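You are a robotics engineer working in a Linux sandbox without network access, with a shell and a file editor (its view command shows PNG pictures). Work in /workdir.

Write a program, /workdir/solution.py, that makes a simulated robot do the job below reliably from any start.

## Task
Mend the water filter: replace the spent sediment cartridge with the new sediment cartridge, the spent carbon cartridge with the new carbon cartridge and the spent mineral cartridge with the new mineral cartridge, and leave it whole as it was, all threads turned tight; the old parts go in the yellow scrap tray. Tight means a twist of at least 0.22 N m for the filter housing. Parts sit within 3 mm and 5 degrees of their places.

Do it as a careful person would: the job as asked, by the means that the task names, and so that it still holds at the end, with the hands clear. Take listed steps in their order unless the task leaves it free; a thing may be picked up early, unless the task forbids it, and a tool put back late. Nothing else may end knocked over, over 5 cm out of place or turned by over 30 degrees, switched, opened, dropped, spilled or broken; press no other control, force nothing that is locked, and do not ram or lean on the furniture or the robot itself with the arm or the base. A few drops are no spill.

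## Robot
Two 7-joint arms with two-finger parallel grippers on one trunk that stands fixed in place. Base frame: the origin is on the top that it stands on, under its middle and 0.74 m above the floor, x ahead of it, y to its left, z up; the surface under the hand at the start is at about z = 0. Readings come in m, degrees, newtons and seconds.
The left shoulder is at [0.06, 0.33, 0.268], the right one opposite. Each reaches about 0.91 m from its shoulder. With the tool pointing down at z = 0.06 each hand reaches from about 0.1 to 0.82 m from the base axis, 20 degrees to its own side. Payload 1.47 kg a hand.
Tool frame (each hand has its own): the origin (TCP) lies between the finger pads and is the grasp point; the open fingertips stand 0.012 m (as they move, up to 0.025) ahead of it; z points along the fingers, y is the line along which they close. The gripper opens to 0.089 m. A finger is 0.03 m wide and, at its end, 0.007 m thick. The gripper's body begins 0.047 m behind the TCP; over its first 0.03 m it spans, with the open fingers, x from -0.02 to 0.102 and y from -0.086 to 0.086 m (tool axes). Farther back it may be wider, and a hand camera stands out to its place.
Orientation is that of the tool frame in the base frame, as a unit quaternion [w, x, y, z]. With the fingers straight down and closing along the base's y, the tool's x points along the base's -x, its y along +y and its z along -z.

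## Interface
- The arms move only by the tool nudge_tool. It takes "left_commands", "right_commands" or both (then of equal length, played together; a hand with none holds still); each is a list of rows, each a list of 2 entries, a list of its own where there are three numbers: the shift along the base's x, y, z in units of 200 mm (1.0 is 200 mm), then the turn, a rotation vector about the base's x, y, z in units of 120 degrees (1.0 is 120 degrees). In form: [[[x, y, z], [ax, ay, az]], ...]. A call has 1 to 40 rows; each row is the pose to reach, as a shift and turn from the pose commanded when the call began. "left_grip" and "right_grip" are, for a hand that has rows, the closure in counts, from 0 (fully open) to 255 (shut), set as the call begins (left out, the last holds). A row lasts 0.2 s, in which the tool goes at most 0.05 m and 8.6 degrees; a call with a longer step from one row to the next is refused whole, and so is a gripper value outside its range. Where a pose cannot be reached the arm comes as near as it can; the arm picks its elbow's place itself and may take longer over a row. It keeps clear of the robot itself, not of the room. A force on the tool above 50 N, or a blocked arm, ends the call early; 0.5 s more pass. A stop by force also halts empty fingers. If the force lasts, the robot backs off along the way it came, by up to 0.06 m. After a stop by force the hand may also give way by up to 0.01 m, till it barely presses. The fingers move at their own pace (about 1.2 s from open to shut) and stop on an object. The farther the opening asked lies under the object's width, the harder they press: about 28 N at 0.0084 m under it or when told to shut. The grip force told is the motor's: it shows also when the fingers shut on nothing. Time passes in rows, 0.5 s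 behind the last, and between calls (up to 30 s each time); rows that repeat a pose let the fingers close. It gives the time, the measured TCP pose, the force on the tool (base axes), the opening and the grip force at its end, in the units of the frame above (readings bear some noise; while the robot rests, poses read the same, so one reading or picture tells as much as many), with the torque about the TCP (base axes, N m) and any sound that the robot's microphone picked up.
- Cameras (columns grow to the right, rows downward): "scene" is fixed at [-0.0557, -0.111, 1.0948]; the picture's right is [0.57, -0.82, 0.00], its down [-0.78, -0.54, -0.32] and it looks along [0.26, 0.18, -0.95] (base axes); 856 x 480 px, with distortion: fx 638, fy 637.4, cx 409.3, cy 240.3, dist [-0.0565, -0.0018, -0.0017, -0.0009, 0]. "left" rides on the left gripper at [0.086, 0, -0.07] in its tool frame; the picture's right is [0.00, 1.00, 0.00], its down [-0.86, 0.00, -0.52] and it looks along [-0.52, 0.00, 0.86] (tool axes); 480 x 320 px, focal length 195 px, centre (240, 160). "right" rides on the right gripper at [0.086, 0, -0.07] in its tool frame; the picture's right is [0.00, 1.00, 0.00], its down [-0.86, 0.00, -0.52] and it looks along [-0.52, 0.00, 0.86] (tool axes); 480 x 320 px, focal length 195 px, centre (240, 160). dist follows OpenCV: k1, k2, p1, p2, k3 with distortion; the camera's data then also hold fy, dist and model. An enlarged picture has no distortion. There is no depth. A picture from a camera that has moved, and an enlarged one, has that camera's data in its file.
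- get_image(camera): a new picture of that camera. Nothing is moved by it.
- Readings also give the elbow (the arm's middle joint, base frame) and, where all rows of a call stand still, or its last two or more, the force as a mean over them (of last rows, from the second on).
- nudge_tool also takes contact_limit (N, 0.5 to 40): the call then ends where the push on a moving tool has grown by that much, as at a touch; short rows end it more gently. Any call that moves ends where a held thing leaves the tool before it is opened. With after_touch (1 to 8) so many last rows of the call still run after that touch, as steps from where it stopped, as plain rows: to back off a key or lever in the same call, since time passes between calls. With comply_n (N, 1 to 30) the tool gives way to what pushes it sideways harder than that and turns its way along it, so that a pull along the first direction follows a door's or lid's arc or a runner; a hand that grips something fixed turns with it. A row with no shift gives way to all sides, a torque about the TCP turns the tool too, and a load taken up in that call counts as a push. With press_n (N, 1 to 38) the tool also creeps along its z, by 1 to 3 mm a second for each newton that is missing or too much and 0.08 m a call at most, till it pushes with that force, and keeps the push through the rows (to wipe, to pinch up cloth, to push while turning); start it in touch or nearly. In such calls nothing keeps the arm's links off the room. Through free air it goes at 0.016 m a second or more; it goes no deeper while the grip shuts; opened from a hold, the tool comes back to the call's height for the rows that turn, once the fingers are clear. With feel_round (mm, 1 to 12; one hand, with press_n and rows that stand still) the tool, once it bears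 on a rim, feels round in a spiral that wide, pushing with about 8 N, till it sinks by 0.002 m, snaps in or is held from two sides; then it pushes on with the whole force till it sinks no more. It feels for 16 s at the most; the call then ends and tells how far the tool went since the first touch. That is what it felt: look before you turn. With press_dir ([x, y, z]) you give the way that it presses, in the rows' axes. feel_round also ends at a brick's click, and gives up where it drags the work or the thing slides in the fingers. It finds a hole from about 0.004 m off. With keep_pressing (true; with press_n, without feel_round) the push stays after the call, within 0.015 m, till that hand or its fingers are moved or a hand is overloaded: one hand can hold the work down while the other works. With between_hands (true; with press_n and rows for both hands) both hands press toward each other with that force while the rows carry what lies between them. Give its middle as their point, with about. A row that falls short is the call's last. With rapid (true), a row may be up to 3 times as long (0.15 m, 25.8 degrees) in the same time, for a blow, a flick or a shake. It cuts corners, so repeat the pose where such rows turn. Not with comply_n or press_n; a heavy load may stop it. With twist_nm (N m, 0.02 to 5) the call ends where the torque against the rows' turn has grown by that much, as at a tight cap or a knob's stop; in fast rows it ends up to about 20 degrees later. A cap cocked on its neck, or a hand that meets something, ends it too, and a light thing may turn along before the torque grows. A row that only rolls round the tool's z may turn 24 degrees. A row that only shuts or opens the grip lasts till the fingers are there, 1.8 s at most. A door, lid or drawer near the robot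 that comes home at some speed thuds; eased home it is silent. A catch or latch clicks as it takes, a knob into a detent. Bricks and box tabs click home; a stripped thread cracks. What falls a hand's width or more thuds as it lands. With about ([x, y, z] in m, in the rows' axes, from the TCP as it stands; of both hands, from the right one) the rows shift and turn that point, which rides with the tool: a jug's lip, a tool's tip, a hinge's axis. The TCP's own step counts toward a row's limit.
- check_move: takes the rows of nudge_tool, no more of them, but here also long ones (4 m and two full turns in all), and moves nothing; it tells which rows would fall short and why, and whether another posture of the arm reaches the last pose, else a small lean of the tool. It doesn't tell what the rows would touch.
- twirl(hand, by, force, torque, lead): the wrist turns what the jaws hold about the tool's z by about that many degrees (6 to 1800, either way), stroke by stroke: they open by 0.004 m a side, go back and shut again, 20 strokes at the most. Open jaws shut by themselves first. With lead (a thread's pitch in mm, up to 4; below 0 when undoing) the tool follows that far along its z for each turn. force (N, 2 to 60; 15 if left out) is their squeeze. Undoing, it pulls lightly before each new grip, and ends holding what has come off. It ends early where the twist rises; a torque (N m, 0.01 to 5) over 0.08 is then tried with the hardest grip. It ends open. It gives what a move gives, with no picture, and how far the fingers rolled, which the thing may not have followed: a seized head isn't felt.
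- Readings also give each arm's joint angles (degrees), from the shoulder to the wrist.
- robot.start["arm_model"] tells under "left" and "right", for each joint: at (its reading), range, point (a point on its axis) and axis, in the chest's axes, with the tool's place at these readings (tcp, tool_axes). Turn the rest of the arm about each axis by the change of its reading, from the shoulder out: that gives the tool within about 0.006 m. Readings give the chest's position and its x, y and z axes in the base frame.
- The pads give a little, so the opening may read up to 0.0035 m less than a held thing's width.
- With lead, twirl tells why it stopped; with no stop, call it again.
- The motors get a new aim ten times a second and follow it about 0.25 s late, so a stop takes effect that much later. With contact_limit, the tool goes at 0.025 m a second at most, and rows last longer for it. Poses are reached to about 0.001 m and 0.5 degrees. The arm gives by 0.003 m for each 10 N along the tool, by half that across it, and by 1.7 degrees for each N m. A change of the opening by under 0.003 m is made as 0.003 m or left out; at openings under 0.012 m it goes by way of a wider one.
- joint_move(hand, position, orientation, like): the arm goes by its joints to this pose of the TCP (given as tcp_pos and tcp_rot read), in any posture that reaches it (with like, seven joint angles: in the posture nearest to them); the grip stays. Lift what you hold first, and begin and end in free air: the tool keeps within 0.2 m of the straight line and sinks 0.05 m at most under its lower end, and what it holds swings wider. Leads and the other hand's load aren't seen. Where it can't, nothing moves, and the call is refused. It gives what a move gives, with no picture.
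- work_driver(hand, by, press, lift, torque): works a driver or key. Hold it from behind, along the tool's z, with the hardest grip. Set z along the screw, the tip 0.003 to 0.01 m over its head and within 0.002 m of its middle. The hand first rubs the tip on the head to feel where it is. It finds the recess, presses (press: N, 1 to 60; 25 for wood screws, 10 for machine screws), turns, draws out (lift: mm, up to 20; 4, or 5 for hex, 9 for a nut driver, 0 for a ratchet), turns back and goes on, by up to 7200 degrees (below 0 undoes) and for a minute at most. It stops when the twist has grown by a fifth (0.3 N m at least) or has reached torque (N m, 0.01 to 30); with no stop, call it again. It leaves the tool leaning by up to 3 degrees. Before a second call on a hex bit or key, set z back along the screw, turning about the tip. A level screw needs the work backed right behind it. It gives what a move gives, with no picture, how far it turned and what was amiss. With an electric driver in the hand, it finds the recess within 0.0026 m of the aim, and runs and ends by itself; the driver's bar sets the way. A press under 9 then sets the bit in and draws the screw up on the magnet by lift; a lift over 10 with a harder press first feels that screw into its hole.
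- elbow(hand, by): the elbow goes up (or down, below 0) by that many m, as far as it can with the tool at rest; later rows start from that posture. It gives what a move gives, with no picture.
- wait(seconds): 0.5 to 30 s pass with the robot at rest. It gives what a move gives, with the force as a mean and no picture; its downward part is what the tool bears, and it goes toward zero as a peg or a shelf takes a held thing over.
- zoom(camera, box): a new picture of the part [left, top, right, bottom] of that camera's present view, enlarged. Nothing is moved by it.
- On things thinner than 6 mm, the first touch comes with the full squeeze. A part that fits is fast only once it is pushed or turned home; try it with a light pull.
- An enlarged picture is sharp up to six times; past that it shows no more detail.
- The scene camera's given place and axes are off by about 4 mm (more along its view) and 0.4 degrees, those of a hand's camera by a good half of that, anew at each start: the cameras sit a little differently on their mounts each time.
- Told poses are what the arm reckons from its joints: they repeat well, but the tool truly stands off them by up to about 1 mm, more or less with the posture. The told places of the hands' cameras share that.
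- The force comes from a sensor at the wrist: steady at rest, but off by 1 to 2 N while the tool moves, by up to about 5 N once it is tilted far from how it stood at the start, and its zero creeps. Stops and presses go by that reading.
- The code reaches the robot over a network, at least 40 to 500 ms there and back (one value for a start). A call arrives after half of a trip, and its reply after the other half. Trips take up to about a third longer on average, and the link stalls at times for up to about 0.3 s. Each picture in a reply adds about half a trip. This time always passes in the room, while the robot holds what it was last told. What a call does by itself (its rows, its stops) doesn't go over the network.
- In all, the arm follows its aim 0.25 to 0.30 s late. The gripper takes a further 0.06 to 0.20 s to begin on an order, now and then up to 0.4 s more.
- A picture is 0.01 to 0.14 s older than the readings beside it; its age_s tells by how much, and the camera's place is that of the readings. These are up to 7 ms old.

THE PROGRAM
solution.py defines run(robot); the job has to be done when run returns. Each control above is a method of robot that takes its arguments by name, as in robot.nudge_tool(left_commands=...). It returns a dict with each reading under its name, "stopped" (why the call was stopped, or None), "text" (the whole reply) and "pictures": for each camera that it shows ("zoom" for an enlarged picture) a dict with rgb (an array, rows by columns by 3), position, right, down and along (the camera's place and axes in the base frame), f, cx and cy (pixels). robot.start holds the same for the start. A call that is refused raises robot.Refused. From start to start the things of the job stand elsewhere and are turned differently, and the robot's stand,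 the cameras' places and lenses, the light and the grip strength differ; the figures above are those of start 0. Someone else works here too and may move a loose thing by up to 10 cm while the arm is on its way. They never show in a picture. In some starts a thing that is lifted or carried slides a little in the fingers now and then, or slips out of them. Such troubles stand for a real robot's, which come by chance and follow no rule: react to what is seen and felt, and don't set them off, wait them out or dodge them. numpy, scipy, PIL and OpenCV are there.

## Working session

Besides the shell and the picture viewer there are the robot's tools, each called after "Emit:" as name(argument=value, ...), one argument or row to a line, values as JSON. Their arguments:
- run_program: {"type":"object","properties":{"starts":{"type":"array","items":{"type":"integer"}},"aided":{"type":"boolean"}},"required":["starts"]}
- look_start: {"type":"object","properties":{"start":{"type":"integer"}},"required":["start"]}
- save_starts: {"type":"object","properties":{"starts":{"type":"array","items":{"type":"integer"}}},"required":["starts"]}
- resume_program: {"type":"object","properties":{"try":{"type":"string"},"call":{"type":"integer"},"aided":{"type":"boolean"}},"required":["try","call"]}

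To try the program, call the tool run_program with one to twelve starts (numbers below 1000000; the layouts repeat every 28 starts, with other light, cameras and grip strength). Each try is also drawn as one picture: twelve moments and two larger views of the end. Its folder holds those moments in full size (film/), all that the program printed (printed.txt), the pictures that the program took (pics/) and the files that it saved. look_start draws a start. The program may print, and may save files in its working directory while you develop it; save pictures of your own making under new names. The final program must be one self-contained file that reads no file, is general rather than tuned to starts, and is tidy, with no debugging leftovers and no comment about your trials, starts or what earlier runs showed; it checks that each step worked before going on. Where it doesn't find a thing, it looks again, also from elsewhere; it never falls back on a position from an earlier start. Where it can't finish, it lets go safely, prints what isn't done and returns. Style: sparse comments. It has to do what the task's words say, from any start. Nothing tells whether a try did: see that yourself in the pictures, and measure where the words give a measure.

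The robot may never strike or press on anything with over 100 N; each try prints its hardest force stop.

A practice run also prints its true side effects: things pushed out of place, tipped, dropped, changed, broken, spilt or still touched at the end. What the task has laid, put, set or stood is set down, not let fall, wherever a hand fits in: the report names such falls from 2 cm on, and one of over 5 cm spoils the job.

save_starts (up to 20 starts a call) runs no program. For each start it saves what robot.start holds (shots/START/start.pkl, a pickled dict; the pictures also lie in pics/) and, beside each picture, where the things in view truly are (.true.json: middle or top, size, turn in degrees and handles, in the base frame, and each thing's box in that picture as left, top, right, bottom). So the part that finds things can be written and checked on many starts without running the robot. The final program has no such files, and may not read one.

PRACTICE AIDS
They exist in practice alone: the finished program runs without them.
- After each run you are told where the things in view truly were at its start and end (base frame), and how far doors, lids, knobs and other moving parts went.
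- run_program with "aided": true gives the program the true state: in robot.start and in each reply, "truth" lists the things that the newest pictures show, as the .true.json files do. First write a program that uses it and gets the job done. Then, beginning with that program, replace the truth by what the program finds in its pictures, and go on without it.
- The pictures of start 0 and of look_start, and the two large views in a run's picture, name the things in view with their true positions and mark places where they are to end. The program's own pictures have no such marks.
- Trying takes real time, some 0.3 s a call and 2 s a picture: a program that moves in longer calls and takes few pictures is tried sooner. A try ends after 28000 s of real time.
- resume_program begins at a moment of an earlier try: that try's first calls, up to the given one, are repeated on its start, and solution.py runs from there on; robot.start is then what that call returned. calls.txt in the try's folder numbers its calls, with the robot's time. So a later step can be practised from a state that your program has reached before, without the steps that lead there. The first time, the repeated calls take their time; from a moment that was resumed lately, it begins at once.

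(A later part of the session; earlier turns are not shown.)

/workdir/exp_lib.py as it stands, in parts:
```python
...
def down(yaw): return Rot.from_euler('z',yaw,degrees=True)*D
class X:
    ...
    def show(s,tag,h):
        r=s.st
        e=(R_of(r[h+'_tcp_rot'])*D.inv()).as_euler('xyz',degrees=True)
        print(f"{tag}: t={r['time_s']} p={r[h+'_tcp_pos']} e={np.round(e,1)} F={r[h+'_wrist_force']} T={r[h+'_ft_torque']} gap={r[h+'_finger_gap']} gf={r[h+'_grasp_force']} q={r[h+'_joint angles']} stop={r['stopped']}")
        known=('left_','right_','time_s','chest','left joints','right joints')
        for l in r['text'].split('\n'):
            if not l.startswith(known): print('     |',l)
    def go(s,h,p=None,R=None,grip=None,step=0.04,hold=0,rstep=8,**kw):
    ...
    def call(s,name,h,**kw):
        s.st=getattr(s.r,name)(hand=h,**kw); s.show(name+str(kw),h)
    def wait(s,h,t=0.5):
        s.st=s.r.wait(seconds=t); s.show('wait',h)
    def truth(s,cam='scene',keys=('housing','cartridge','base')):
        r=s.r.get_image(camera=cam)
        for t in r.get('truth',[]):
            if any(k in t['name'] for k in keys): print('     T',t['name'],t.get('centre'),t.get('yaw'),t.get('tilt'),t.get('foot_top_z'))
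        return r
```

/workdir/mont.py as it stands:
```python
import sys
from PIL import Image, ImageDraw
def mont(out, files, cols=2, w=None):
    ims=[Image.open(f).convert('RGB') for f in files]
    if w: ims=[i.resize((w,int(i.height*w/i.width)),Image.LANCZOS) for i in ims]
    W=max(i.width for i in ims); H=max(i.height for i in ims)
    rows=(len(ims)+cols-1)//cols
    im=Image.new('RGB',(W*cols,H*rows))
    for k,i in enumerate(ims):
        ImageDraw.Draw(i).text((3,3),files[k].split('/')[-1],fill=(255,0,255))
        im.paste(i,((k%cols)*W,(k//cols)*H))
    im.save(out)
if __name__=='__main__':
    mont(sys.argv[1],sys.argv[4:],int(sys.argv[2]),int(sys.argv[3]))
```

Emit:
resume_program(
  try="004_start4",
  call=15,
  aided=true,
)

```text
start 4: the program ran to its end; ended at 132 s after 35 calls; force stops 0; side effects: filter sediment old is still touched; picture: runs/005_start4/film.png
truly, at the start (base frame, m): new sediment cartridge middle [0.207, 0.341, 0.05], turned 113.0 degrees; new carbon cartridge middle [0.197, 0.119, 0.05], turned 22.0 degrees; new mineral cartridge middle [0.435, 0.165, 0.05], turned 138.0 degrees; filter housing middle [0.32, 0.18, 0.091], turned -90.0 degrees; filter housing middle [0.32, 0.08, 0.091], turned -90.0 degrees; filter housing middle [0.32, -0.02, 0.091], turned -90.0 degrees; spent sediment cartridge middle [0.32, 0.18, 0.08], turned -90.0 degrees; spent carbon cartridge middle [0.32, 0.08, 0.08], turned -90.0 degrees; spent mineral cartridge middle [0.32, -0.02, 0.08], turned -90.0 degrees; yellow scrap tray top [0.371, -0.242, 0.004], turned -83.0 degrees; water filter leaflet middle [0.601, -0.036, 0.133], turned -90.0 degrees; mill top board middle [0.31, 0.49, 0.017], turned -90.0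 degrees; water filter base middle [0.32, 0.06, 0.088], turned -90.0 degrees; yellow scrap tray middle [0.371, -0.242, 0.018], turned -83.0 degrees; spindle bridge middle [0.425, 0.52, 0.01], turned -90.0 degrees; mill back wall middle [0.29, 0.595, 0.031], turned 0.0 degrees
truly, at the end (base frame, m): new sediment cartridge middle [0.207, 0.341, 0.05], turned 113.0 degrees; new mineral cartridge middle [0.435, 0.165, 0.05], turned 138.0 degrees; filter housing middle [0.36, 0.329, 0.061], turned 80.0 degrees; filter housing middle [0.32, 0.08, 0.091], turned -90.0 degrees; filter housing middle [0.32, -0.02, 0.091], turned -90.0 degrees; spent sediment cartridge middle [0.4, 0.179, 0.214], turned -90.0 degrees; spent carbon cartridge middle [0.32, 0.08, 0.08], turned -90.0 degrees; spent mineral cartridge middle [0.32, -0.02, 0.08], turned -90.0 degrees; yellow scrap tray top [0.371, -0.242, 0.004], turned -83.0 degrees; water filter leaflet middle [0.601, -0.036, 0.133], turned -90.0 degrees; water filter base middle [0.32, 0.06, 0.088], turned -90.0 degrees; mill top board middle [0.31, 0.49, 0.017], turned -90.0 degrees; yellow scrap tray middle [0.371, -0.242, 0.018], turned -83.0 degrees; spindle bridge middle [0.425, 0.52, 0.01], turned -90.0 degrees
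2, 85.5, 168.7] stop=None
     T spent sediment cartridge [0.32, 0.18, 0.08] -90.0 0 [0.03, 0.13]
go: t=115.1 p=[0.3195, 0.1807, 0.1156] e=[ 0.2  0.  -0.2] F=[-0.1, -0.1, 0.3] T=[0.02, -0.01, 0.01] gap=0.0888 gf=0.1 q=[-38.7, -58.5, 67.8, 155.0, 56.8, 70.3, 165.7] stop=None
     T spent sediment cartridge [0.32, 0.18, 0.08] -90.0 0 [0.03, 0.13]
go: t=117.7 p=[0.3198, 0.1806, 0.1153] e=[ 0.1 -0.1 -0.2] F=[-0.2, -0.2, 0.6] T=[0.02, -0.01, 0.01] gap=0.0428 gf=27.1 q=[-38.7, -58.5, 67.9, 155.0, 56.9, 70.1, 165.7] stop=None
go: t=118.9 p=[0.32, 0.18, 0.1179] e=[ 0.2 -0.1 -0.2] F=[0.1, 0.3, -0.8] T=[0.07, 0.04, 0.01] gap=0.0428 gf=27.0 q=[-38.6, -58.6, 67.5, 154.7, 56.5, 70.5, 165.9] stop=None
go: t=120.2 p=[0.3199, 0.18, 0.1204] e=[ 0.2 -0.1 -0.2] F=[0.2, 0.2, -0.9] T=[0.01, 0.03, 0.01] gap=0.0428 gf=27.5 q=[-38.5, -58.7, 66.9, 154.6, 56.1, 70.9, 166.0] stop=None
go: t=121.4 p=[0.3199, 0.1798, 0.1242] e=[ 0.1 -0.1 -0.2] F=[0.2, 0.0, -0.8] T=[0.02, 0.03, 0.0] gap=0.0428 gf=27.2 q=[-38.3, -58.9, 66.1, 154.4, 55.5, 71.5, 166.2] stop=None
go: t=122.6 p=[0.3203, 0.1796, 0.1273] e=[ 0.3  0.  -0.2] F=[0.0, 1.2, -0.3] T=[0.09, 0.06, 0.0] gap=0.0428 gf=27.5 q=[-38.3, -59.0, 65.7, 154.0, 54.9, 71.9, 166.4] stop=None
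go: t=123.9 p=[0.3203, 0.1798, 0.13] e=[ 0.2  0.  -0.2] F=[-0.2, 0.4, -0.9] T=[0.04, 0.03, 0.0] gap=0.0428 gf=27.9 q=[-38.2, -59.1, 65.1, 153.9, 54.5, 72.4, 166.4] stop=None
go: t=125.1 p=[0.3197, 0.1802, 0.1328] e=[ 0.1 -0.1 -0.2] F=[-0.1, -0.1, -0.8] T=[0.02, -0.01, 0.0] gap=0.0428 gf=27.3 q=[-37.9, -59.3, 64.4, 153.9, 54.1, 72.8, 166.5] stop=None
go: t=126.4 p=[0.3202, 0.1799, 0.1363] e=[ 0.1 -0.1 -0.2] F=[0.0, 0.1, -0.8] T=[-0.01, 0.01, 0.0] gap=0.0428 gf=27.7 q=[-37.9, -59.4, 63.8, 153.5, 53.6, 73.3, 166.6] stop=None
go: t=127.6 p=[0.32, 0.18, 0.1392] e=[ 0.1 -0.1 -0.2] F=[0.1, 0.1, -0.7] T=[-0.02, 0.03, 0.0] gap=0.0428 gf=27.2 q=[-37.9, -59.5, 63.3, 153.2, 53.2, 73.7, 166.7] stop=None
     T spent sediment cartridge [0.32, 0.179, 0.104] -90.0 0 [0.054, 0.154]
go: t=129.6 p=[0.3199, 0.1806, 0.2506] e=[ 0.1 -0.1 -0.2] F=[0.1, 0.2, -0.6] T=[-0.02, 0.02, 0.0] gap=0.0428 gf=27.4 q=[-41.7, -63.6, 48.8, 140.6, 42.3, 91.6, 166.7] stop=None
     T spent sediment cartridge [0.319, 0.18, 0.215] -90.0 0 [0.165, 0.265]
go: t=131.5 p=[0.4001, 0.1793, 0.249] e=[ 0.1  0.  -0.3] F=[0.0, 0.3, -0.6] T=[-0.04, 0.01, 0.01] gap=0.0428 gf=26.9 q=[-55.3, -51.0, 59.5, 129.8, 42.3, 84.2, 166.2] stop=None
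     T spent sediment cartridge [0.4, 0.179, 0.214] -90.0 0 [0.164, 0.264]
```

```bash
cd /workdir; head -32 runs/005_start4/printed.txt | cut -c1-250; ls runs/005_start4/pics | grep png; P=runs/005_start4/pics; python3 mont.py pics/a.png 3 600 $(ls $P/*.png | grep -v 000_ | tail -12)
```

```text
s: t=97.4 p=[0.3189, 0.1831, 0.1527] e=[-0.4 -0.2 -9.6] F=[0.2, 0.0, -0.7] T=[0.0, 0.03, 0.0] gap=0.0576 gf=26.9 q=[-22.0, -43.8, 49.5, 155.0, 37.1, 62.2, 169.3] stop=it has come off its thread and is still held
     | fingers rolled: -170.0
     | strokes: 2
     | stopped: it has come off its thread and is still held
go: t=99.0 p=[0.3196, 0.1813, 0.2004] e=[-0.6 -0.2 -9.5] F=[-0.1, 0.1, -1.0] T=[0.0, -0.02, 0.0] gap=0.0576 gf=27.2 q=[-24.7, -49.3, 46.2, 149.3, 35.5, 72.9, 168.1] stop=None
     T filter housing [0.321, 0.179, 0.151] 80.0 1 [0.089, 0.212]
     T filter housing [0.32, 0.08, 0.091] -90.0 0 [0.03, 0.152]
     T filter housing [0.32, -0.02, 0.091] -90.0 0 [0.03, 0.152]
     T spent sediment cartridge [0.32, 0.18, 0.08] -90.0 0 [0.03, 0.13]
go: t=100.8 p=[0.3197, 0.1808, 0.29] e=[-0.6 -0.2 -9.5] F=[0.0, 0.1, -0.7] T=[-0.01, 0.0, 0.0] gap=0.0576 gf=27.0 q=[-32.6, -54.0, 41.3, 136.1, 32.9, 89.8, 165.1] stop=None
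wait: t=101.9 p=[0.3196, 0.1809, 0.2896] e=[-0.6 -0.2 -9.5] F=[-0.2, 0.1, -0.8] T=[-0.01, -0.02, 0.0] gap=0.0576 gf=26.4 q=[-32.5, -54.0, 41.3, 136.2, 32.9, 89.7, 165.1] stop=None
     T filter housing [0.32, 0.179, 0.24] 80.0 1 [0.178, 0.302]
     T filter housing [0.32, 0.08, 0.091] -90.0 0 [0.03, 0.152]
     T filter housing [0.32, -0.02, 0.091] -90.0 0 [0.03, 0.152]
     T spent sediment cartridge [0.32, 0.18, 0.08] -90.0 0 [0.03, 0.13]
go: t=103.5 p=[0.3603, 0.3305, 0.2907] e=[-0.1  0.1 -9.9] F=[0.1, -0.2, -0.6] T=[0.03, 0.01, 0.01] gap=0.0576 gf=27.4 q=[-42.3, -42.7, 30.7, 137.1, 20.5, 82.0, 148.3] stop=None
     T filter housing [0.361, 0.33, 0.241] 80.0 1 [0.179, 0.302]
     T filter housing [0.32, 0.08, 0.091] -90.0 0 [0.03, 0.152]
     T filter housing [0.32, -0.02, 0.091] -90.0 0 [0.03, 0.152]
go: t=105.4 p=[0.3595, 0.329, 0.1248] e=[  0.    0.  -10.1] F=[-0.1, 0.1, -0.9] T=[-0.01, -0.02, 0.01] gap=0.0576 gf=26.9 q=[-41.3, -32.7, 43.2, 157.9, 28.5, 50.8, 148.0] stop=None
go: t=107.4 p=[0.3597, 0.3299, 0.1114] e=[ -0.1  -0.  -10. ] F=[-0.2, -0.2, 0.4] T=[0.01, 0.02, 0.01] gap=0.0576 gf=27.0 q=[-41.9, -30.2, 44.5, 158.9, 28.7, 47.5, 148.1] stop=stopped in row 7 (left hand): the force on the tool changed by as much as w
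     | stopped in row 7 (left hand): the force on the tool changed by as much as was asked; the commanded pose now lies on the row's line, as far along as the tool got
wait: t=108.5 p=[0.3597, 0.3299, 0.1115] e=[ -0.1   0.1 -10. ] F=[-0.1, -0.1, 0.0] T=[0.0, 0.04, 0.01] gap=0.0576 gf=27.0 q=[-41.9, -30.2, 44.5, 158.9, 28.7, 47.5, 148.1] stop=None
     T filter housing [0.361, 0.329, 0.061] 80.0 1 [0.0, 0.123]
     T filter housing [0.32, 0.08, 0.091] -90.0 0 [0.03, 0.152]
     T filter housing [0.32, -0.02, 0.091] -90.0 0 [0.03, 0.152]
go: t=110.0 p=[0.3597, 0.3299, 0.1114] e=[ -0.1   0.1 -10. ] F=[0.2, 0.1, 0.2] T=[-0.02, 0.03, 0.0] gap=0.0888 gf=0.1 q=[-41.9, -30.2, 44.5, 158.9, 28.7, 47.5, 148.1] stop=None
go: t=111.5 p=[0.3603, 0.3305, 0.2498] e=[  0.   0. -10.] F=[0.0, 0.0, -0.4] T=[0.01, 0.0, 0.0] gap=0.0888 gf=0.1 q=[-41.0, -42.4, 32.5, 143.4, 22.1, 75.3, 148.3] stop=None
     T filter housing [0.36, 0.329, 0.061] 80.0 0 [0.0, 0.122]
     T filter housing [0.32, 0.08, 0.091] -90.0 0 [0.03, 0.152]
     T filter housing [0.32, -0.02, 0.091] -90.0 0 [0.03, 0.152]
go: t=113.2 p=[0.3199, 0.1793, 0.22] e=[ 0.2  0.1 -0.2] F=[0.2, 0.2, 0.2] T=[-0.03, 0.04, 0.01] gap=0.0888 gf=0.1 q=[-38.1, -61.2, 51.6, 144.7, 43.2, 85.5, 168.7] stop=None
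024_left.png
027_left.png
030_left.png
034_left.png
038_left.png
040_left.png
042_left.png
054_left.png
056_left.png
057_zoom.png
060_left.png
061_zoom.png
062_zoom.png
```

View /workdir/pics/a.png

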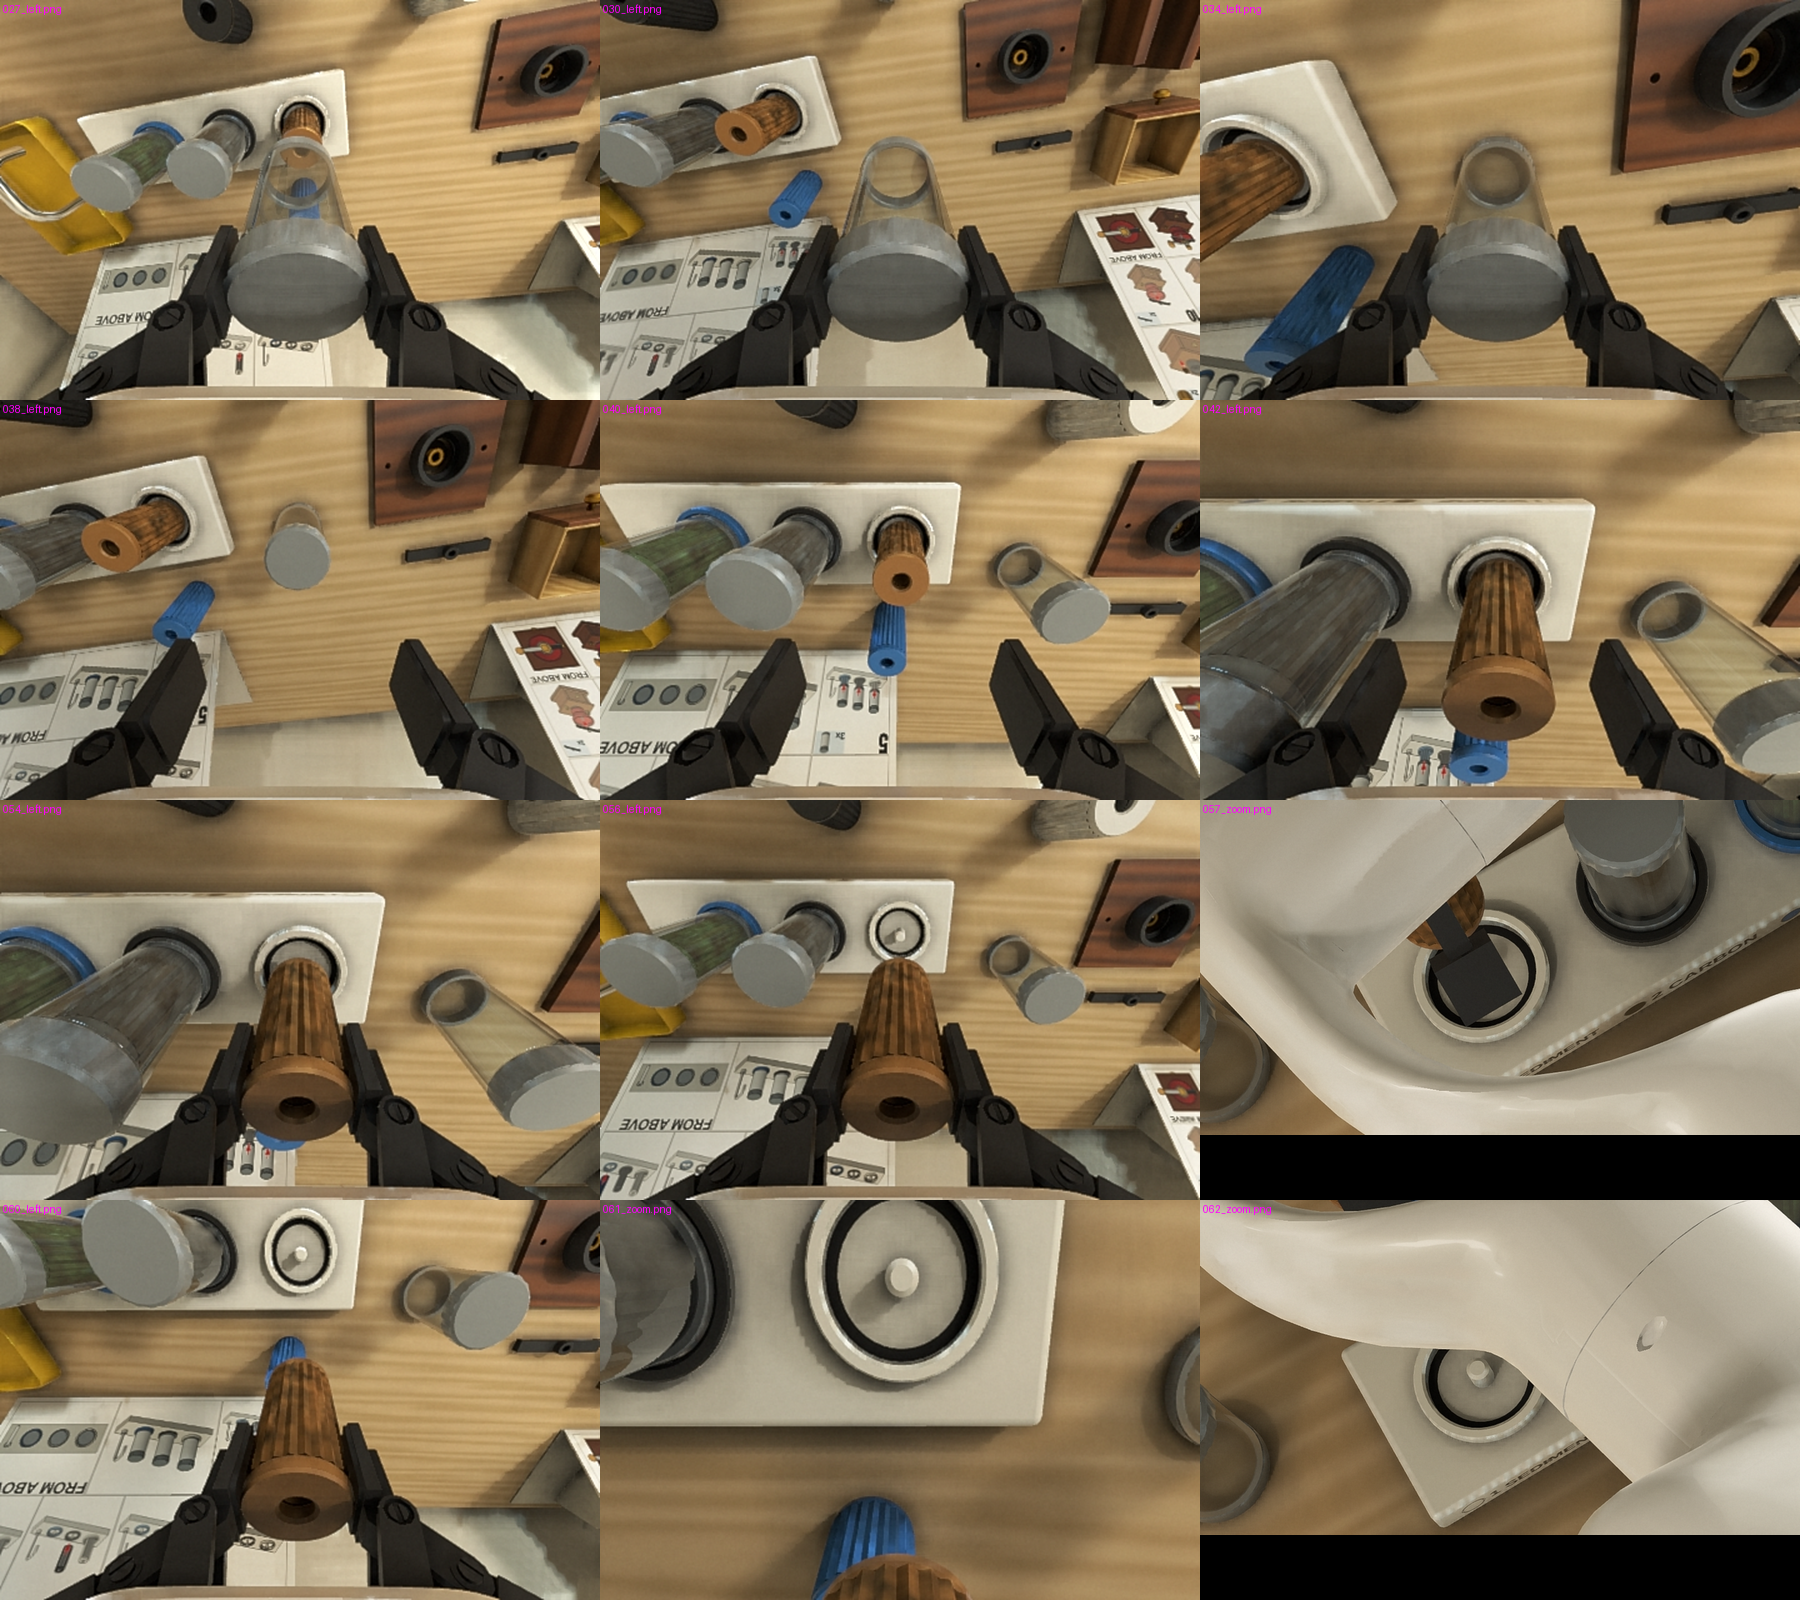

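```bash
cd /workdir; tail -3 runs/005_start4/calls.txt; cat exp_lib.py - > solution.py <<'EOF'
def run(robot):
    x=X(robot); h='left'
    x.go(h,[0.32,0.18,0.25],down(0))
    x.go(h,[0.32,0.18,0.15],step=0.02)
    for dx,dy in [(0.006,0),(0.004,0),(0.003,0),(0.002,0),(0.0,0.002),(0.0,0.0)]:
        print('== offset',dx,dy)
        x.go(h,[0.32+dx,0.1805+dy,0.145])
        x.go(h,[0.32+dx,0.1805+dy,0.145],hold=2)
        x.go(h,[0.32+dx,0.1805+dy,0.108],step=0.003,contact_limit=5)
        x.wait(h)
        x.truth('left',('spent sed',))
        p=x.st['left_tcp_pos']
        if dx or dy: x.go(h,[p[0],p[1],0.145],step=0.01)
    x.go(h,grip=0)
    x.truth('left',('spent sed',))
    x.go(h,[0.32,0.18,0.22])
    x.go(h,[0.36,0.329,0.22])
    x.go(h,[0.36,0.329,0.11],step=0.02)
    x.go(h,grip=255)
    x.go(h,[0.36,0.329,0.27],step=0.02)
    x.go(h,[0.32,0.1805,0.27],step=0.02)
    x.go(h,[0.32,0.1805,0.26],step=0.02)
    x.truth('left',('housing','spent sed'))
    x.go(h,[0.32,0.1805,0.16],step=0.005,contact_limit=5)
    x.go(h,[0.32,0.1805,0.135],step=0.002,contact_limit=5)
    x.wait(h)
    x.truth('left',('housing','spent sed'))
    x.call('twirl',h,by=1080,force=30,torque=0.35,lead=3)
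    x.truth('left',('housing','spent sed'))
EOF
```

```text
48 131.6 s get_image
49 131.7 s zoom
50 131.8 s zoom
```

Emit:
resume_program(
  try="005_start4",
  call=50,
  aided=true,
)

```text
start 4: the program ran to its end; ended at 253 s after 53 calls; force stops 0; side effects: none; picture: runs/006_start4/film.png
truly, at the start (base frame, m): new sediment cartridge middle [0.207, 0.341, 0.05], turned 113.0 degrees; new carbon cartridge middle [0.197, 0.119, 0.05], turned 22.0 degrees; new mineral cartridge middle [0.435, 0.165, 0.05], turned 138.0 degrees; filter housing middle [0.32, 0.18, 0.091], turned -90.0 degrees; filter housing middle [0.32, 0.08, 0.091], turned -90.0 degrees; filter housing middle [0.32, -0.02, 0.091], turned -90.0 degrees; spent sediment cartridge middle [0.32, 0.18, 0.08], turned -90.0 degrees; spent carbon cartridge middle [0.32, 0.08, 0.08], turned -90.0 degrees; spent mineral cartridge middle [0.32, -0.02, 0.08], turned -90.0 degrees; yellow scrap tray top [0.371, -0.242, 0.004], turned -83.0 degrees; water filter leaflet middle [0.601, -0.036, 0.133], turned -90.0 degrees; mill top board middle [0.31, 0.49, 0.017], turned -90.0 degrees; water filter base middle [0.32, 0.06, 0.088], turned -90.0 degrees; yellow scrap tray middle [0.371, -0.242, 0.018], turned -83.0 degrees; spindle bridge middle [0.425, 0.52, 0.01], turned -90.0 degrees; mill back wall middle [0.29, 0.595, 0.031], turned 0.0 degrees
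truly, at the end (base frame, m): new sediment cartridge middle [0.207, 0.341, 0.05], turned 113.0 degrees; new carbon cartridge middle [0.197, 0.119, 0.05], turned 22.0 degrees; new mineral cartridge middle [0.435, 0.165, 0.05], turned 138.0 degrees; filter housing middle [0.32, 0.18, 0.091], turned 86.0 degrees; filter housing middle [0.32, 0.08, 0.091], turned -90.0 degrees; filter housing middle [0.32, -0.02, 0.091], turned -90.0 degrees; spent sediment cartridge middle [0.32, 0.179, 0.08], turned -90.0 degrees; spent carbon cartridge middle [0.32, 0.08, 0.08], turned -90.0 degrees; spent mineral cartridge middle [0.32, -0.02, 0.08], turned -90.0 degrees; yellow scrap tray top [0.371, -0.242, 0.004], turned -83.0 degrees; water filter base middle [0.32, 0.06, 0.088], turned -90.0 degrees; water filter leaflet middle [0.601, -0.036, 0.133], turned -90.0 degrees; mill top board middle [0.31, 0.49, 0.017], turned -90.0 degrees; spindle bridge middle [0.425, 0.52, 0.01], turned -90.0 degrees; yellow scrap tray middle [0.371, -0.242, 0.018], turned -83.0 degrees; mill back wall middle [0.29, 0.595, 0.031], turned 0.0 degrees
, -0.2, -0.9] T=[0.04, 0.03, 0.01] gap=0.0568 gf=27.9 q=[-54.0, -49.2, 39.3, 139.7, 28.9, 83.2, 150.5] stop=None
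go: t=190.9 p=[0.321, 0.1801, 0.2703] e=[0.  0.  0.2] F=[0.3, -0.2, -0.7] T=[0.03, 0.06, 0.0] gap=0.0568 gf=27.5 q=[-43.6, -63.6, 47.2, 137.4, 41.3, 94.8, 166.5] stop=None
go: t=191.8 p=[0.32, 0.1812, 0.2602] e=[0.  0.  0.2] F=[0.3, -0.2, -0.9] T=[0.04, 0.06, 0.0] gap=0.0568 gf=27.3 q=[-43.1, -64.1, 48.0, 139.1, 42.1, 93.7, 166.2] stop=None
     T filter housing [0.32, 0.18, 0.212] 80.0 0 [0.15, 0.273]
     T filter housing [0.32, 0.08, 0.091] -90.0 0 [0.03, 0.152]
     T filter housing [0.32, -0.02, 0.091] -90.0 0 [0.03, 0.152]
     T spent sediment cartridge [0.32, 0.179, 0.08] -90.0 0 [0.03, 0.13]
go: t=196.8 p=[0.3199, 0.1803, 0.1593] e=[0.  0.  0.2] F=[0.3, -0.2, -0.7] T=[0.03, 0.05, 0.01] gap=0.0568 gf=27.5 q=[-41.2, -65.7, 61.3, 151.0, 53.9, 81.5, 164.5] stop=None
go: t=199.2 p=[0.3197, 0.1809, 0.1458] e=[-0.  -0.1  0.1] F=[1.0, 0.3, -1.6] T=[0.62, -0.24, -0.03] gap=0.0568 gf=27.1 q=[-41.1, -65.4, 63.4, 152.3, 55.8, 79.5, 164.0] stop=stopped in row 9 (left hand): the force on the tool changed by as much as was asked; the commanded pose now lies on the row's line, as far along as the tool got
     | stopped in row 9 (left hand): the force on the tool changed by as much as was asked; the commanded pose now lies on the row's line, as far along as the tool got
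wait: t=200.3 p=[0.3197, 0.181, 0.1459] e=[-0.  -0.1  0.2] F=[-0.6, -1.8, -2.0] T=[0.67, -0.15, -0.03] gap=0.0568 gf=27.6 q=[-41.1, -65.4, 63.4, 152.3, 55.8, 79.5, 164.1] stop=None
     T filter housing [0.32, 0.18, 0.097] 80.0 0 [0.036, 0.158]
     T filter housing [0.32, 0.08, 0.091] -90.0 0 [0.03, 0.152]
     T filter housing [0.32, -0.02, 0.091] -90.0 0 [0.03, 0.152]
     T spent sediment cartridge [0.32, 0.179, 0.08] -89.0 0 [0.03, 0.13]
twirl{'by': 1080, 'force': 30, 'torque': 0.35, 'lead': 3}: t=252.4 p=[0.3185, 0.1812, 0.1404] e=[  0.2  -0.2 177.6] F=[0.2, 0.0, 0.2] T=[0.01, 0.03, 0.01] gap=0.0708 gf=0.0 q=[6.6, -29.3, 23.7, 157.6, 15.1, 50.7, 15.5] stop=the twist at the wrist rose to the torque asked for
     | fingers rolled: 695.0
     | strokes: 6
     | stopped: the twist at the wrist rose to the torque asked for
     T filter housing [0.32, 0.18, 0.091] 86.0 0 [0.03, 0.152]
     T filter housing [0.32, 0.08, 0.091] -90.0 0 [0.03, 0.152]
     T filter housing [0.32, -0.02, 0.091] -90.0 0 [0.03, 0.152]
     T spent sediment cartridge [0.32, 0.179, 0.08] -90.0 0 [0.03, 0.13]
```

```bash
cd /workdir; head -62 runs/006_start4/printed.txt | cut -c1-170 | grep -v "     |"
```

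```text
go: t=133.0 p=[0.3195, 0.1805, 0.25] e=[-0.1 -0.1  0.1] F=[-0.5, 0.4, -0.7] T=[-0.05, -0.02, 0.0] gap=0.0428 gf=27.5 q=[-41.4, -63.3, 48.7, 140.7, 42.2, 91.4, 167.1] stop
go: t=134.8 p=[0.3204, 0.18, 0.1498] e=[-0.1 -0.1  0.1] F=[0.4, 0.0, -0.6] T=[0.0, 0.06, 0.01] gap=0.0428 gf=27.2 q=[-40.2, -63.8, 62.5, 152.0, 54.3, 78.7, 165.1] stop=No
== offset 0.006 0
go: t=135.6 p=[0.3263, 0.1803, 0.1451] e=[-0.1  0.   0.2] F=[-0.1, -0.2, -0.7] T=[0.02, -0.01, 0.01] gap=0.0428 gf=26.6 q=[-41.6, -62.7, 64.0, 151.5, 55.0, 77.4, 164.6] s
go: t=136.9 p=[0.3261, 0.1804, 0.1451] e=[-0.1  0.   0.2] F=[-0.1, -0.1, -0.7] T=[0.01, 0.0, 0.01] gap=0.0428 gf=27.0 q=[-41.6, -62.8, 63.9, 151.6, 55.0, 77.5, 164.6] sto
go: t=138.7 p=[0.3259, 0.1806, 0.1346] e=[-0.1  0.   0.2] F=[0.0, 0.0, -0.6] T=[0.01, 0.06, 0.01] gap=0.0428 gf=27.6 q=[-41.6, -62.3, 65.7, 152.4, 56.4, 75.9, 164.3] stop
wait: t=139.8 p=[0.326, 0.1805, 0.1348] e=[-0.1  0.   0.2] F=[0.3, -0.1, -0.6] T=[0.01, 0.08, 0.01] gap=0.0428 gf=27.8 q=[-41.6, -62.3, 65.7, 152.4, 56.4, 75.9, 164.3] st
     T spent sediment cartridge [0.326, 0.179, 0.1] -90.0 1 [0.049, 0.15]
go: t=141.0 p=[0.3258, 0.1802, 0.1454] e=[-0.1 -0.1  0.1] F=[0.3, -0.1, -0.7] T=[0.01, 0.04, 0.0] gap=0.0428 gf=27.3 q=[-41.3, -62.6, 63.8, 151.6, 54.8, 77.3, 164.7] stop
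== offset 0.004 0
go: t=141.8 p=[0.3237, 0.1806, 0.1453] e=[-0.1 -0.1  0.2] F=[0.1, 0.0, -0.8] T=[0.0, 0.03, 0.0] gap=0.0428 gf=27.1 q=[-40.8, -62.8, 63.6, 152.0, 54.8, 77.4, 164.8] stop=N
go: t=143.0 p=[0.3237, 0.1805, 0.1453] e=[-0.1  0.   0.2] F=[0.2, 0.0, -0.5] T=[0.0, 0.04, 0.0] gap=0.0428 gf=27.3 q=[-40.9, -62.8, 63.6, 152.0, 54.8, 77.4, 164.8] stop=N
go: t=146.0 p=[0.3238, 0.1806, 0.1164] e=[-0.1  0.   0.1] F=[-1.1, 0.0, 0.8] T=[0.01, 0.05, 0.0] gap=0.0428 gf=27.7 q=[-41.5, -61.3, 68.9, 154.0, 58.9, 73.0, 163.9] stop=
wait: t=147.1 p=[0.3238, 0.1807, 0.1164] e=[-0.1  0.   0.1] F=[-0.8, -0.2, 0.4] T=[0.06, 0.08, 0.0] gap=0.0428 gf=27.7 q=[-41.5, -61.3, 68.9, 154.0, 58.9, 73.0, 163.9] st
     T spent sediment cartridge [0.323, 0.18, 0.081] -90.0 3 [0.03, 0.132]
go: t=148.5 p=[0.3242, 0.181, 0.1449] e=[-0.  -0.1  0.1] F=[0.0, -0.3, -1.0] T=[0.04, 0.0, 0.01] gap=0.0428 gf=27.3 q=[-40.6, -62.2, 63.5, 152.0, 54.4, 76.8, 165.0] stop=
== offset 0.003 0
go: t=149.3 p=[0.3237, 0.1799, 0.1446] e=[-0.1  0.   0.2] F=[0.0, -0.3, -0.8] T=[0.04, 0.01, 0.01] gap=0.0428 gf=27.2 q=[-40.5, -62.2, 63.6, 152.0, 54.6, 76.8, 165.2] sto
go: t=150.6 p=[0.3228, 0.1807, 0.1454] e=[-0.1  0.   0.2] F=[0.1, -0.1, -0.8] T=[0.02, 0.02, 0.0] gap=0.0428 gf=27.0 q=[-40.3, -62.4, 63.3, 152.2, 54.4, 77.0, 165.2] stop
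go: t=153.6 p=[0.3232, 0.1803, 0.1162] e=[-0.1  0.   0.2] F=[-0.3, 0.0, 1.2] T=[0.04, 0.01, 0.01] gap=0.0428 gf=27.2 q=[-41.0, -60.8, 68.7, 154.2, 58.6, 72.5, 164.4] stop
wait: t=154.7 p=[0.3232, 0.1803, 0.1162] e=[0.  0.  0.2] F=[-0.2, 0.0, 0.6] T=[0.06, 0.01, 0.02] gap=0.0428 gf=27.8 q=[-41.0, -60.8, 68.7, 154.1, 58.6, 72.5, 164.4] stop=
     T spent sediment cartridge [0.322, 0.179, 0.081] -90.0 3 [0.03, 0.132]
go: t=156.1 p=[0.3227, 0.1811, 0.1452] e=[-0.1  0.   0.1] F=[0.4, 0.0, -0.7] T=[-0.01, 0.07, 0.0] gap=0.0428 gf=27.0 q=[-40.0, -61.8, 63.1, 152.3, 54.0, 76.5, 165.4] stop
== offset 0.002 0
go: t=156.9 p=[0.3221, 0.1803, 0.1449] e=[-0.1  0.   0.1] F=[0.2, -0.1, -0.7] T=[0.02, 0.05, 0.0] gap=0.0428 gf=27.4 q=[-39.8, -61.8, 63.2, 152.3, 54.1, 76.5, 165.6] stop
go: t=158.1 p=[0.3221, 0.1803, 0.1449] e=[-0.1  0.   0.2] F=[0.2, -0.1, -0.7] T=[0.02, 0.04, 0.01] gap=0.0428 gf=27.4 q=[-39.8, -61.8, 63.2, 152.3, 54.1, 76.5, 165.6] sto
go: t=161.2 p=[0.3226, 0.1803, 0.1164] e=[-0.1 -0.1  0.2] F=[0.2, 0.1, 0.7] T=[0.02, 0.04, 0.01] gap=0.0428 gf=27.3 q=[-40.5, -60.3, 68.5, 154.3, 58.3, 71.9, 164.7] stop=
wait: t=162.3 p=[0.3226, 0.1803, 0.1164] e=[-0.  -0.1  0.2] F=[0.4, 0.2, 0.3] T=[0.02, 0.06, 0.01] gap=0.0428 gf=26.8 q=[-40.5, -60.3, 68.5, 154.3, 58.2, 71.9, 164.7] sto
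     T spent sediment cartridge [0.322, 0.179, 0.081] -90.0 3 [0.03, 0.132]
go: t=163.7 p=[0.3216, 0.1811, 0.1447] e=[-0.1  0.   0.2] F=[0.2, -0.2, -0.8] T=[0.04, 0.04, 0.0] gap=0.0428 gf=27.3 q=[-39.3, -61.4, 62.9, 152.5, 53.7, 76.1, 165.9] stop
== offset 0.0 0.002
go: t=164.5 p=[0.3208, 0.1815, 0.1454] e=[-0.1  0.   0.2] F=[0.1, -0.2, -0.7] T=[0.03, 0.03, 0.0] gap=0.0428 gf=26.9 q=[-39.1, -61.5, 62.7, 152.7, 53.6, 76.2, 165.8] stop
go: t=165.8 p=[0.3198, 0.1834, 0.1448] e=[-0.1  0.   0.2] F=[0.3, -0.1, -0.8] T=[0.02, 0.05, -0.01] gap=0.0428 gf=27.3 q=[-38.9, -61.7, 62.5, 153.1, 53.6, 76.1, 165.6] st
go: t=168.8 p=[0.3201, 0.1821, 0.1156] e=[-0.1 -0.1  0.1] F=[0.2, -0.2, 0.8] T=[-0.01, 0.02, 0.0] gap=0.0428 gf=27.1 q=[-39.6, -60.0, 68.0, 155.0, 58.0, 71.5, 164.9] stop
wait: t=169.9 p=[0.3201, 0.1821, 0.1156] e=[-0.1 -0.1  0.1] F=[0.1, -0.3, 0.5] T=[0.02, 0.04, 0.01] gap=0.0428 gf=27.0 q=[-39.6, -60.0, 68.0, 155.0, 57.9, 71.5, 164.9] st
     T spent sediment cartridge [0.32, 0.181, 0.08] -90.0 1 [0.03, 0.131]
go: t=171.3 p=[0.3198, 0.1824, 0.1448] e=[-0.1 -0.1  0.2] F=[0.2, -0.2, -0.7] T=[0.02, 0.03, 0.0] gap=0.0428 gf=27.2 q=[-38.6, -61.1, 62.4, 153.0, 53.3, 75.7, 166.1] stop
== offset 0.0 0.0
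go: t=172.1 p=[0.3199, 0.1803, 0.1453] e=[-0.1  0.   0.2] F=[0.1, 0.0, -0.7] T=[0.0, 0.02, 0.01] gap=0.0428 gf=27.3 q=[-38.5, -61.1, 62.5, 152.7, 53.3, 75.8, 166.4] stop=
go: t=173.4 p=[0.3201, 0.1808, 0.1448] e=[-0.1  0.   0.2] F=[0.3, 0.0, -0.8] T=[0.0, 0.06, 0.0] gap=0.0428 gf=27.6 q=[-38.6, -61.0, 62.6, 152.8, 53.3, 75.7, 166.3] stop=N
go: t=176.5 p=[0.3205, 0.1804, 0.1155] e=[0.  0.  0.1] F=[0.0, -0.2, 0.7] T=[0.07, 0.04, 0.01] gap=0.0428 gf=27.6 q=[-39.3, -59.3, 68.1, 154.9, 57.6, 70.9, 165.4] stop=st
wait: t=177.6 p=[0.3205, 0.1803, 0.1155] e=[0.  0.  0.1] F=[0.1, -0.1, 0.3] T=[0.08, 0.06, 0.01] gap=0.0428 gf=27.5 q=[-39.3, -59.3, 68.1, 154.8, 57.6, 70.9, 165.5] stop=
     T spent sediment cartridge [0.32, 0.179, 0.08] -90.0 1 [0.03, 0.13]
go: t=179.4 p=[0.3205, 0.1803, 0.1154] e=[0.  0.  0.1] F=[0.4, -0.2, 0.1] T=[0.03, 0.08, 0.01] gap=0.0888 gf=0.1 q=[-39.3, -59.3, 68.1, 154.8, 57.6, 70.9, 165.5] stop=Non
     T spent sediment cartridge [0.32, 0.179, 0.08] -90.0 0 [0.03, 0.13]
go: t=180.8 p=[0.3198, 0.1802, 0.2204] e=[-0.1 -0.2  0.2] F=[0.3, -0.1, 0.2] T=[0.02, 0.05, 0.01] gap=0.0888 gf=0.0 q=[-38.5, -61.8, 51.3, 145.0, 43.8, 85.8, 168.4] stop=
go: t=182.2 p=[0.3599, 0.3289, 0.2195] e=[-0.3  0.   0.1] F=[0.6, -0.2, 0.1] T=[0.04, 0.1, 0.0] gap=0.0888 gf=0.1 q=[-53.8, -48.9, 43.9, 146.6, 32.9, 75.7, 149.4] stop=No
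go: t=184.0 p=[0.3601, 0.3285, 0.1096] e=[-0.1  0.1  0.1] F=[0.2, -0.2, 0.0] T=[0.04, 0.04, 0.0] gap=0.0888 gf=0.2 q=[-55.4, -38.9, 58.4, 157.5, 41.8, 53.7, 148.5] stop=N
go: t=186.2 p=[0.3601, 0.3285, 0.1098] e=[-0.1  0.   0.1] F=[0.3, -0.1, 0.4] T=[0.05, 0.06, 0.0] gap=0.0568 gf=27.4 q=[-55.3, -39.0, 58.3, 157.6, 41.8, 53.7, 148.4] stop=
go: t=188.7 p=[0.359, 0.3292, 0.27] e=[-0.1  0.   0.2] F=[0.1, -0.2, -0.9] T=[0.04, 0.03, 0.01] gap=0.0568 gf=27.9 q=[-54.0, -49.2, 39.3, 139.7, 28.9, 83.2, 150.5] stop=N
go: t=190.9 p=[0.321, 0.1801, 0.2703] e=[0.  0.  0.2] F=[0.3, -0.2, -0.7] T=[0.03, 0.06, 0.0] gap=0.0568 gf=27.5 q=[-43.6, -63.6, 47.2, 137.4, 41.3, 94.8, 166.5] stop=Non
go: t=191.8 p=[0.32, 0.1812, 0.2602] e=[0.  0.  0.2] F=[0.3, -0.2, -0.9] T=[0.04, 0.06, 0.0] gap=0.0568 gf=27.3 q=[-43.1, -64.1, 48.0, 139.1, 42.1, 93.7, 166.2] stop=None
     T filter housing [0.32, 0.18, 0.212] 80.0 0 [0.15, 0.273]
     T filter housing [0.32, 0.08, 0.091] -90.0 0 [0.03, 0.152]
     T filter housing [0.32, -0.02, 0.091] -90.0 0 [0.03, 0.152]
     T spent sediment cartridge [0.32, 0.179, 0.08] -90.0 0 [0.03, 0.13]
```

```bash
cd /workdir; tail -3 runs/006_start4/calls.txt; cat exp_lib.py - > solution.py <<'EOF'
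def roll(x,h,a,**kw):
    n=int(np.ceil(abs(a)/kw.pop('rs',2)))
    rows=[[[0,0,0],[0,0,-a*i/n/120]] for i in range(1,n+1)]
    rows+=[rows[-1]]*3
    x.st=x.r.nudge_tool(**{h+'_commands':rows},**kw); x.show('roll %.1f'%a,h)
def run(robot):
    x=X(robot); h='left'
    x.go(h,[0.3197,0.1808,0.141])
    x.go(h,grip=255,hold=3)
    x.truth('left',('housing',))
    for i in range(8): roll(x,h,2)
    x.truth('left',('housing',))
    for i in range(16): roll(x,h,-2)
    x.truth('left',('housing',))
    for i in range(3): roll(x,h,-10)
    x.truth('left',('housing',))
    for i in range(3): roll(x,h,10)
    for i in range(12): roll(x,h,2)
    x.truth('left',('housing',))
    x.go(h,grip=0)
    x.go(h,[0.32,0.18,0.25])
    x.go(h,[0.32,0.08,0.25])
    x.go(h,[0.32,0.0808,0.141],step=0.02)
    x.go(h,[0.3197,0.0808,0.141],step=0.02)
    x.go(h,grip=255,hold=3)
    for i in range(12): roll(x,h,-2)
    x.truth('left',('housing',))
    x.go(h,grip=0)
    x.go(h,[0.32,0.08,0.3])
    for p in [[0.207,0.341],[0.156,0.258],[0.025,0.115],[0.076,0.197],[0.32,-0.32],[0.32,-0.4]]:
        p0=np.array(x.st['left_tcp_pos'])
        rows=[[list((np.array(p+[z])-p0)/0.2),[0,0,0]] for z in (0.3,0.2,0.085)]
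        r=robot.check_move(left_commands=rows); print(p,r)
EOF
```

```text
101 200.4 s get_image
102 252.4 s twirl
103 252.5 s get_image
```

Emit:
resume_program(
  try="006_start4",
  call=103,
  aided=true,
)

```text
start 4: the program ran to its end; ended at 352 s after 76 calls; force stops 0; side effects: none; picture: runs/007_start4/film.png
truly, at the start (base frame, m): new sediment cartridge middle [0.207, 0.341, 0.05], turned 113.0 degrees; new carbon cartridge middle [0.197, 0.119, 0.05], turned 22.0 degrees; new mineral cartridge middle [0.435, 0.165, 0.05], turned 138.0 degrees; filter housing middle [0.32, 0.18, 0.091], turned -90.0 degrees; filter housing middle [0.32, 0.08, 0.091], turned -90.0 degrees; filter housing middle [0.32, -0.02, 0.091], turned -90.0 degrees; spent sediment cartridge middle [0.32, 0.18, 0.08], turned -90.0 degrees; spent carbon cartridge middle [0.32, 0.08, 0.08], turned -90.0 degrees; spent mineral cartridge middle [0.32, -0.02, 0.08], turned -90.0 degrees; yellow scrap tray top [0.371, -0.242, 0.004], turned -83.0 degrees; water filter leaflet middle [0.601, -0.036, 0.133], turned -90.0 degrees; mill top board middle [0.31, 0.49, 0.017], turned -90.0 degrees; water filter base middle [0.32, 0.06, 0.088], turned -90.0 degrees; yellow scrap tray middle [0.371, -0.242, 0.018], turned -83.0 degrees; spindle bridge middle [0.425, 0.52, 0.01], turned -90.0 degrees; mill back wall middle [0.29, 0.595, 0.031], turned 0.0 degrees
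truly, at the end (base frame, m): new carbon cartridge middle [0.197, 0.119, 0.05], turned 22.0 degrees; new mineral cartridge middle [0.435, 0.165, 0.05], turned 138.0 degrees; filter housing middle [0.32, 0.18, 0.091], turned 88.0 degrees; filter housing middle [0.32, 0.08, 0.091], turned -66.0 degrees; filter housing middle [0.32, -0.02, 0.091], turned -90.0 degrees; spent sediment cartridge middle [0.32, 0.179, 0.08], turned -90.0 degrees; spent carbon cartridge middle [0.32, 0.08, 0.08], turned -90.0 degrees; spent mineral cartridge middle [0.32, -0.02, 0.08], turned -90.0 degrees; yellow scrap tray top [0.371, -0.242, 0.004], turned -83.0 degrees; water filter leaflet middle [0.601, -0.036, 0.133], turned -90.0 degrees; water filter base middle [0.32, 0.06, 0.088], turned -90.0 degrees; yellow scrap tray middle [0.371, -0.242, 0.018], turned -83.0 degrees
'yaw': -83.0, 'tilt': 0, 'foot_top_z': [0.0, 0.035]}], 'pictures': {}}
[0.32, -0.4] {'stopped': None, 'text': 'left hand would fall short: row 1, 2, 3 (row 1: the arm would meet the other arm; short by 0.279 m and 0.0 degrees; no clear posture reaches the last pose from here; it does with the tool turned by [-29.0, -7.0, 0.0] degrees about the base axes)', 'left hand would fall short': 'row 1, 2, 3 (row 1: the arm would meet the other arm; short by 0.279 m and 0.0 degrees; no clear posture reaches the last pose from here; it does with the tool turned by [-29.0, -7.0, 0.0] degrees about the base axes)', 'truth': [{'name': 'new sediment cartridge', 'centre': [0.207, 0.341, 0.05], 'size': [0.043, 0.041, 0.1], 'yaw': 113.0, 'tilt': 0, 'foot_top_z': [0.0, 0.1]}, {'name': 'new carbon cartridge', 'centre': [0.197, 0.119, 0.05], 'size': [0.043, 0.041, 0.1], 'yaw': 22.0, 'tilt': 0, 'foot_top_z': [0.0, 0.1]}, {'name': 'new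 mineral cartridge', 'centre': [0.435, 0.165, 0.05], 'size': [0.043, 0.041, 0.1], 'yaw': 138.0, 'tilt': 0, 'foot_top_z': [0.0, 0.1]}, {'name': 'filter housing', 'centre': [0.32, 0.18, 0.091], 'size': [0.058, 0.058, 0.122], 'yaw': 88.0, 'tilt': 0, 'foot_top_z': [0.03, 0.152]}, {'name': 'filter housing', 'centre': [0.32, 0.08, 0.091], 'size': [0.058, 0.058, 0.122], 'yaw': -66.0, 'tilt': 0, 'foot_top_z': [0.03, 0.152]}, {'name': 'filter housing', 'centre': [0.32, -0.02, 0.091], 'size': [0.058, 0.058, 0.122], 'yaw': -90.0, 'tilt': 0, 'foot_top_z': [0.03, 0.152]}, {'name': 'spent sediment cartridge', 'centre': [0.32, 0.179, 0.08], 'size': [0.043, 0.041, 0.1], 'yaw': -90.0, 'tilt': 0, 'foot_top_z': [0.03, 0.13]}, {'name': 'spent carbon cartridge', 'centre': [0.32, 0.08, 0.08], 'size': [0.043, 0.041, 0.1], 'yaw': -90.0, 'tilt': 0, 'foot_top_z': [0.03, 0.13]}, {'name': 'spent mineral cartridge', 'centre': [0.32, -0.02, 0.08], 'size': [0.043, 0.041, 0.1], 'yaw': -90.0, 'tilt': 0, 'foot_top_z': [0.03, 0.13]}, {'name': 'yellow scrap tray', 'top': [0.371, -0.242, 0.004], 'size': [0.134, 0.214], 'yaw': -83.0}, {'name': 'water filter leaflet', 'centre': [0.601, -0.036, 0.133], 'size': [0.42, 0.193, 0.265], 'yaw': -90.0, 'tilt': 0, 'foot_top_z': [0.0, 0.265]}, {'name': 'water filter base', 'centre': [0.32, 0.06, 0.088], 'size': [0.36, 0.11, 0.176], 'yaw': -90.0, 'tilt': 0, 'foot_top_z': [0.0, 0.177]}, {'name': 'yellow scrap tray', 'centre': [0.371, -0.242, 0.018], 'size': [0.14, 0.22, 0.035], 'yaw': -83.0, 'tilt': 0, 'foot_top_z': [0.0, 0.035]}], 'pictures': {}}
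```

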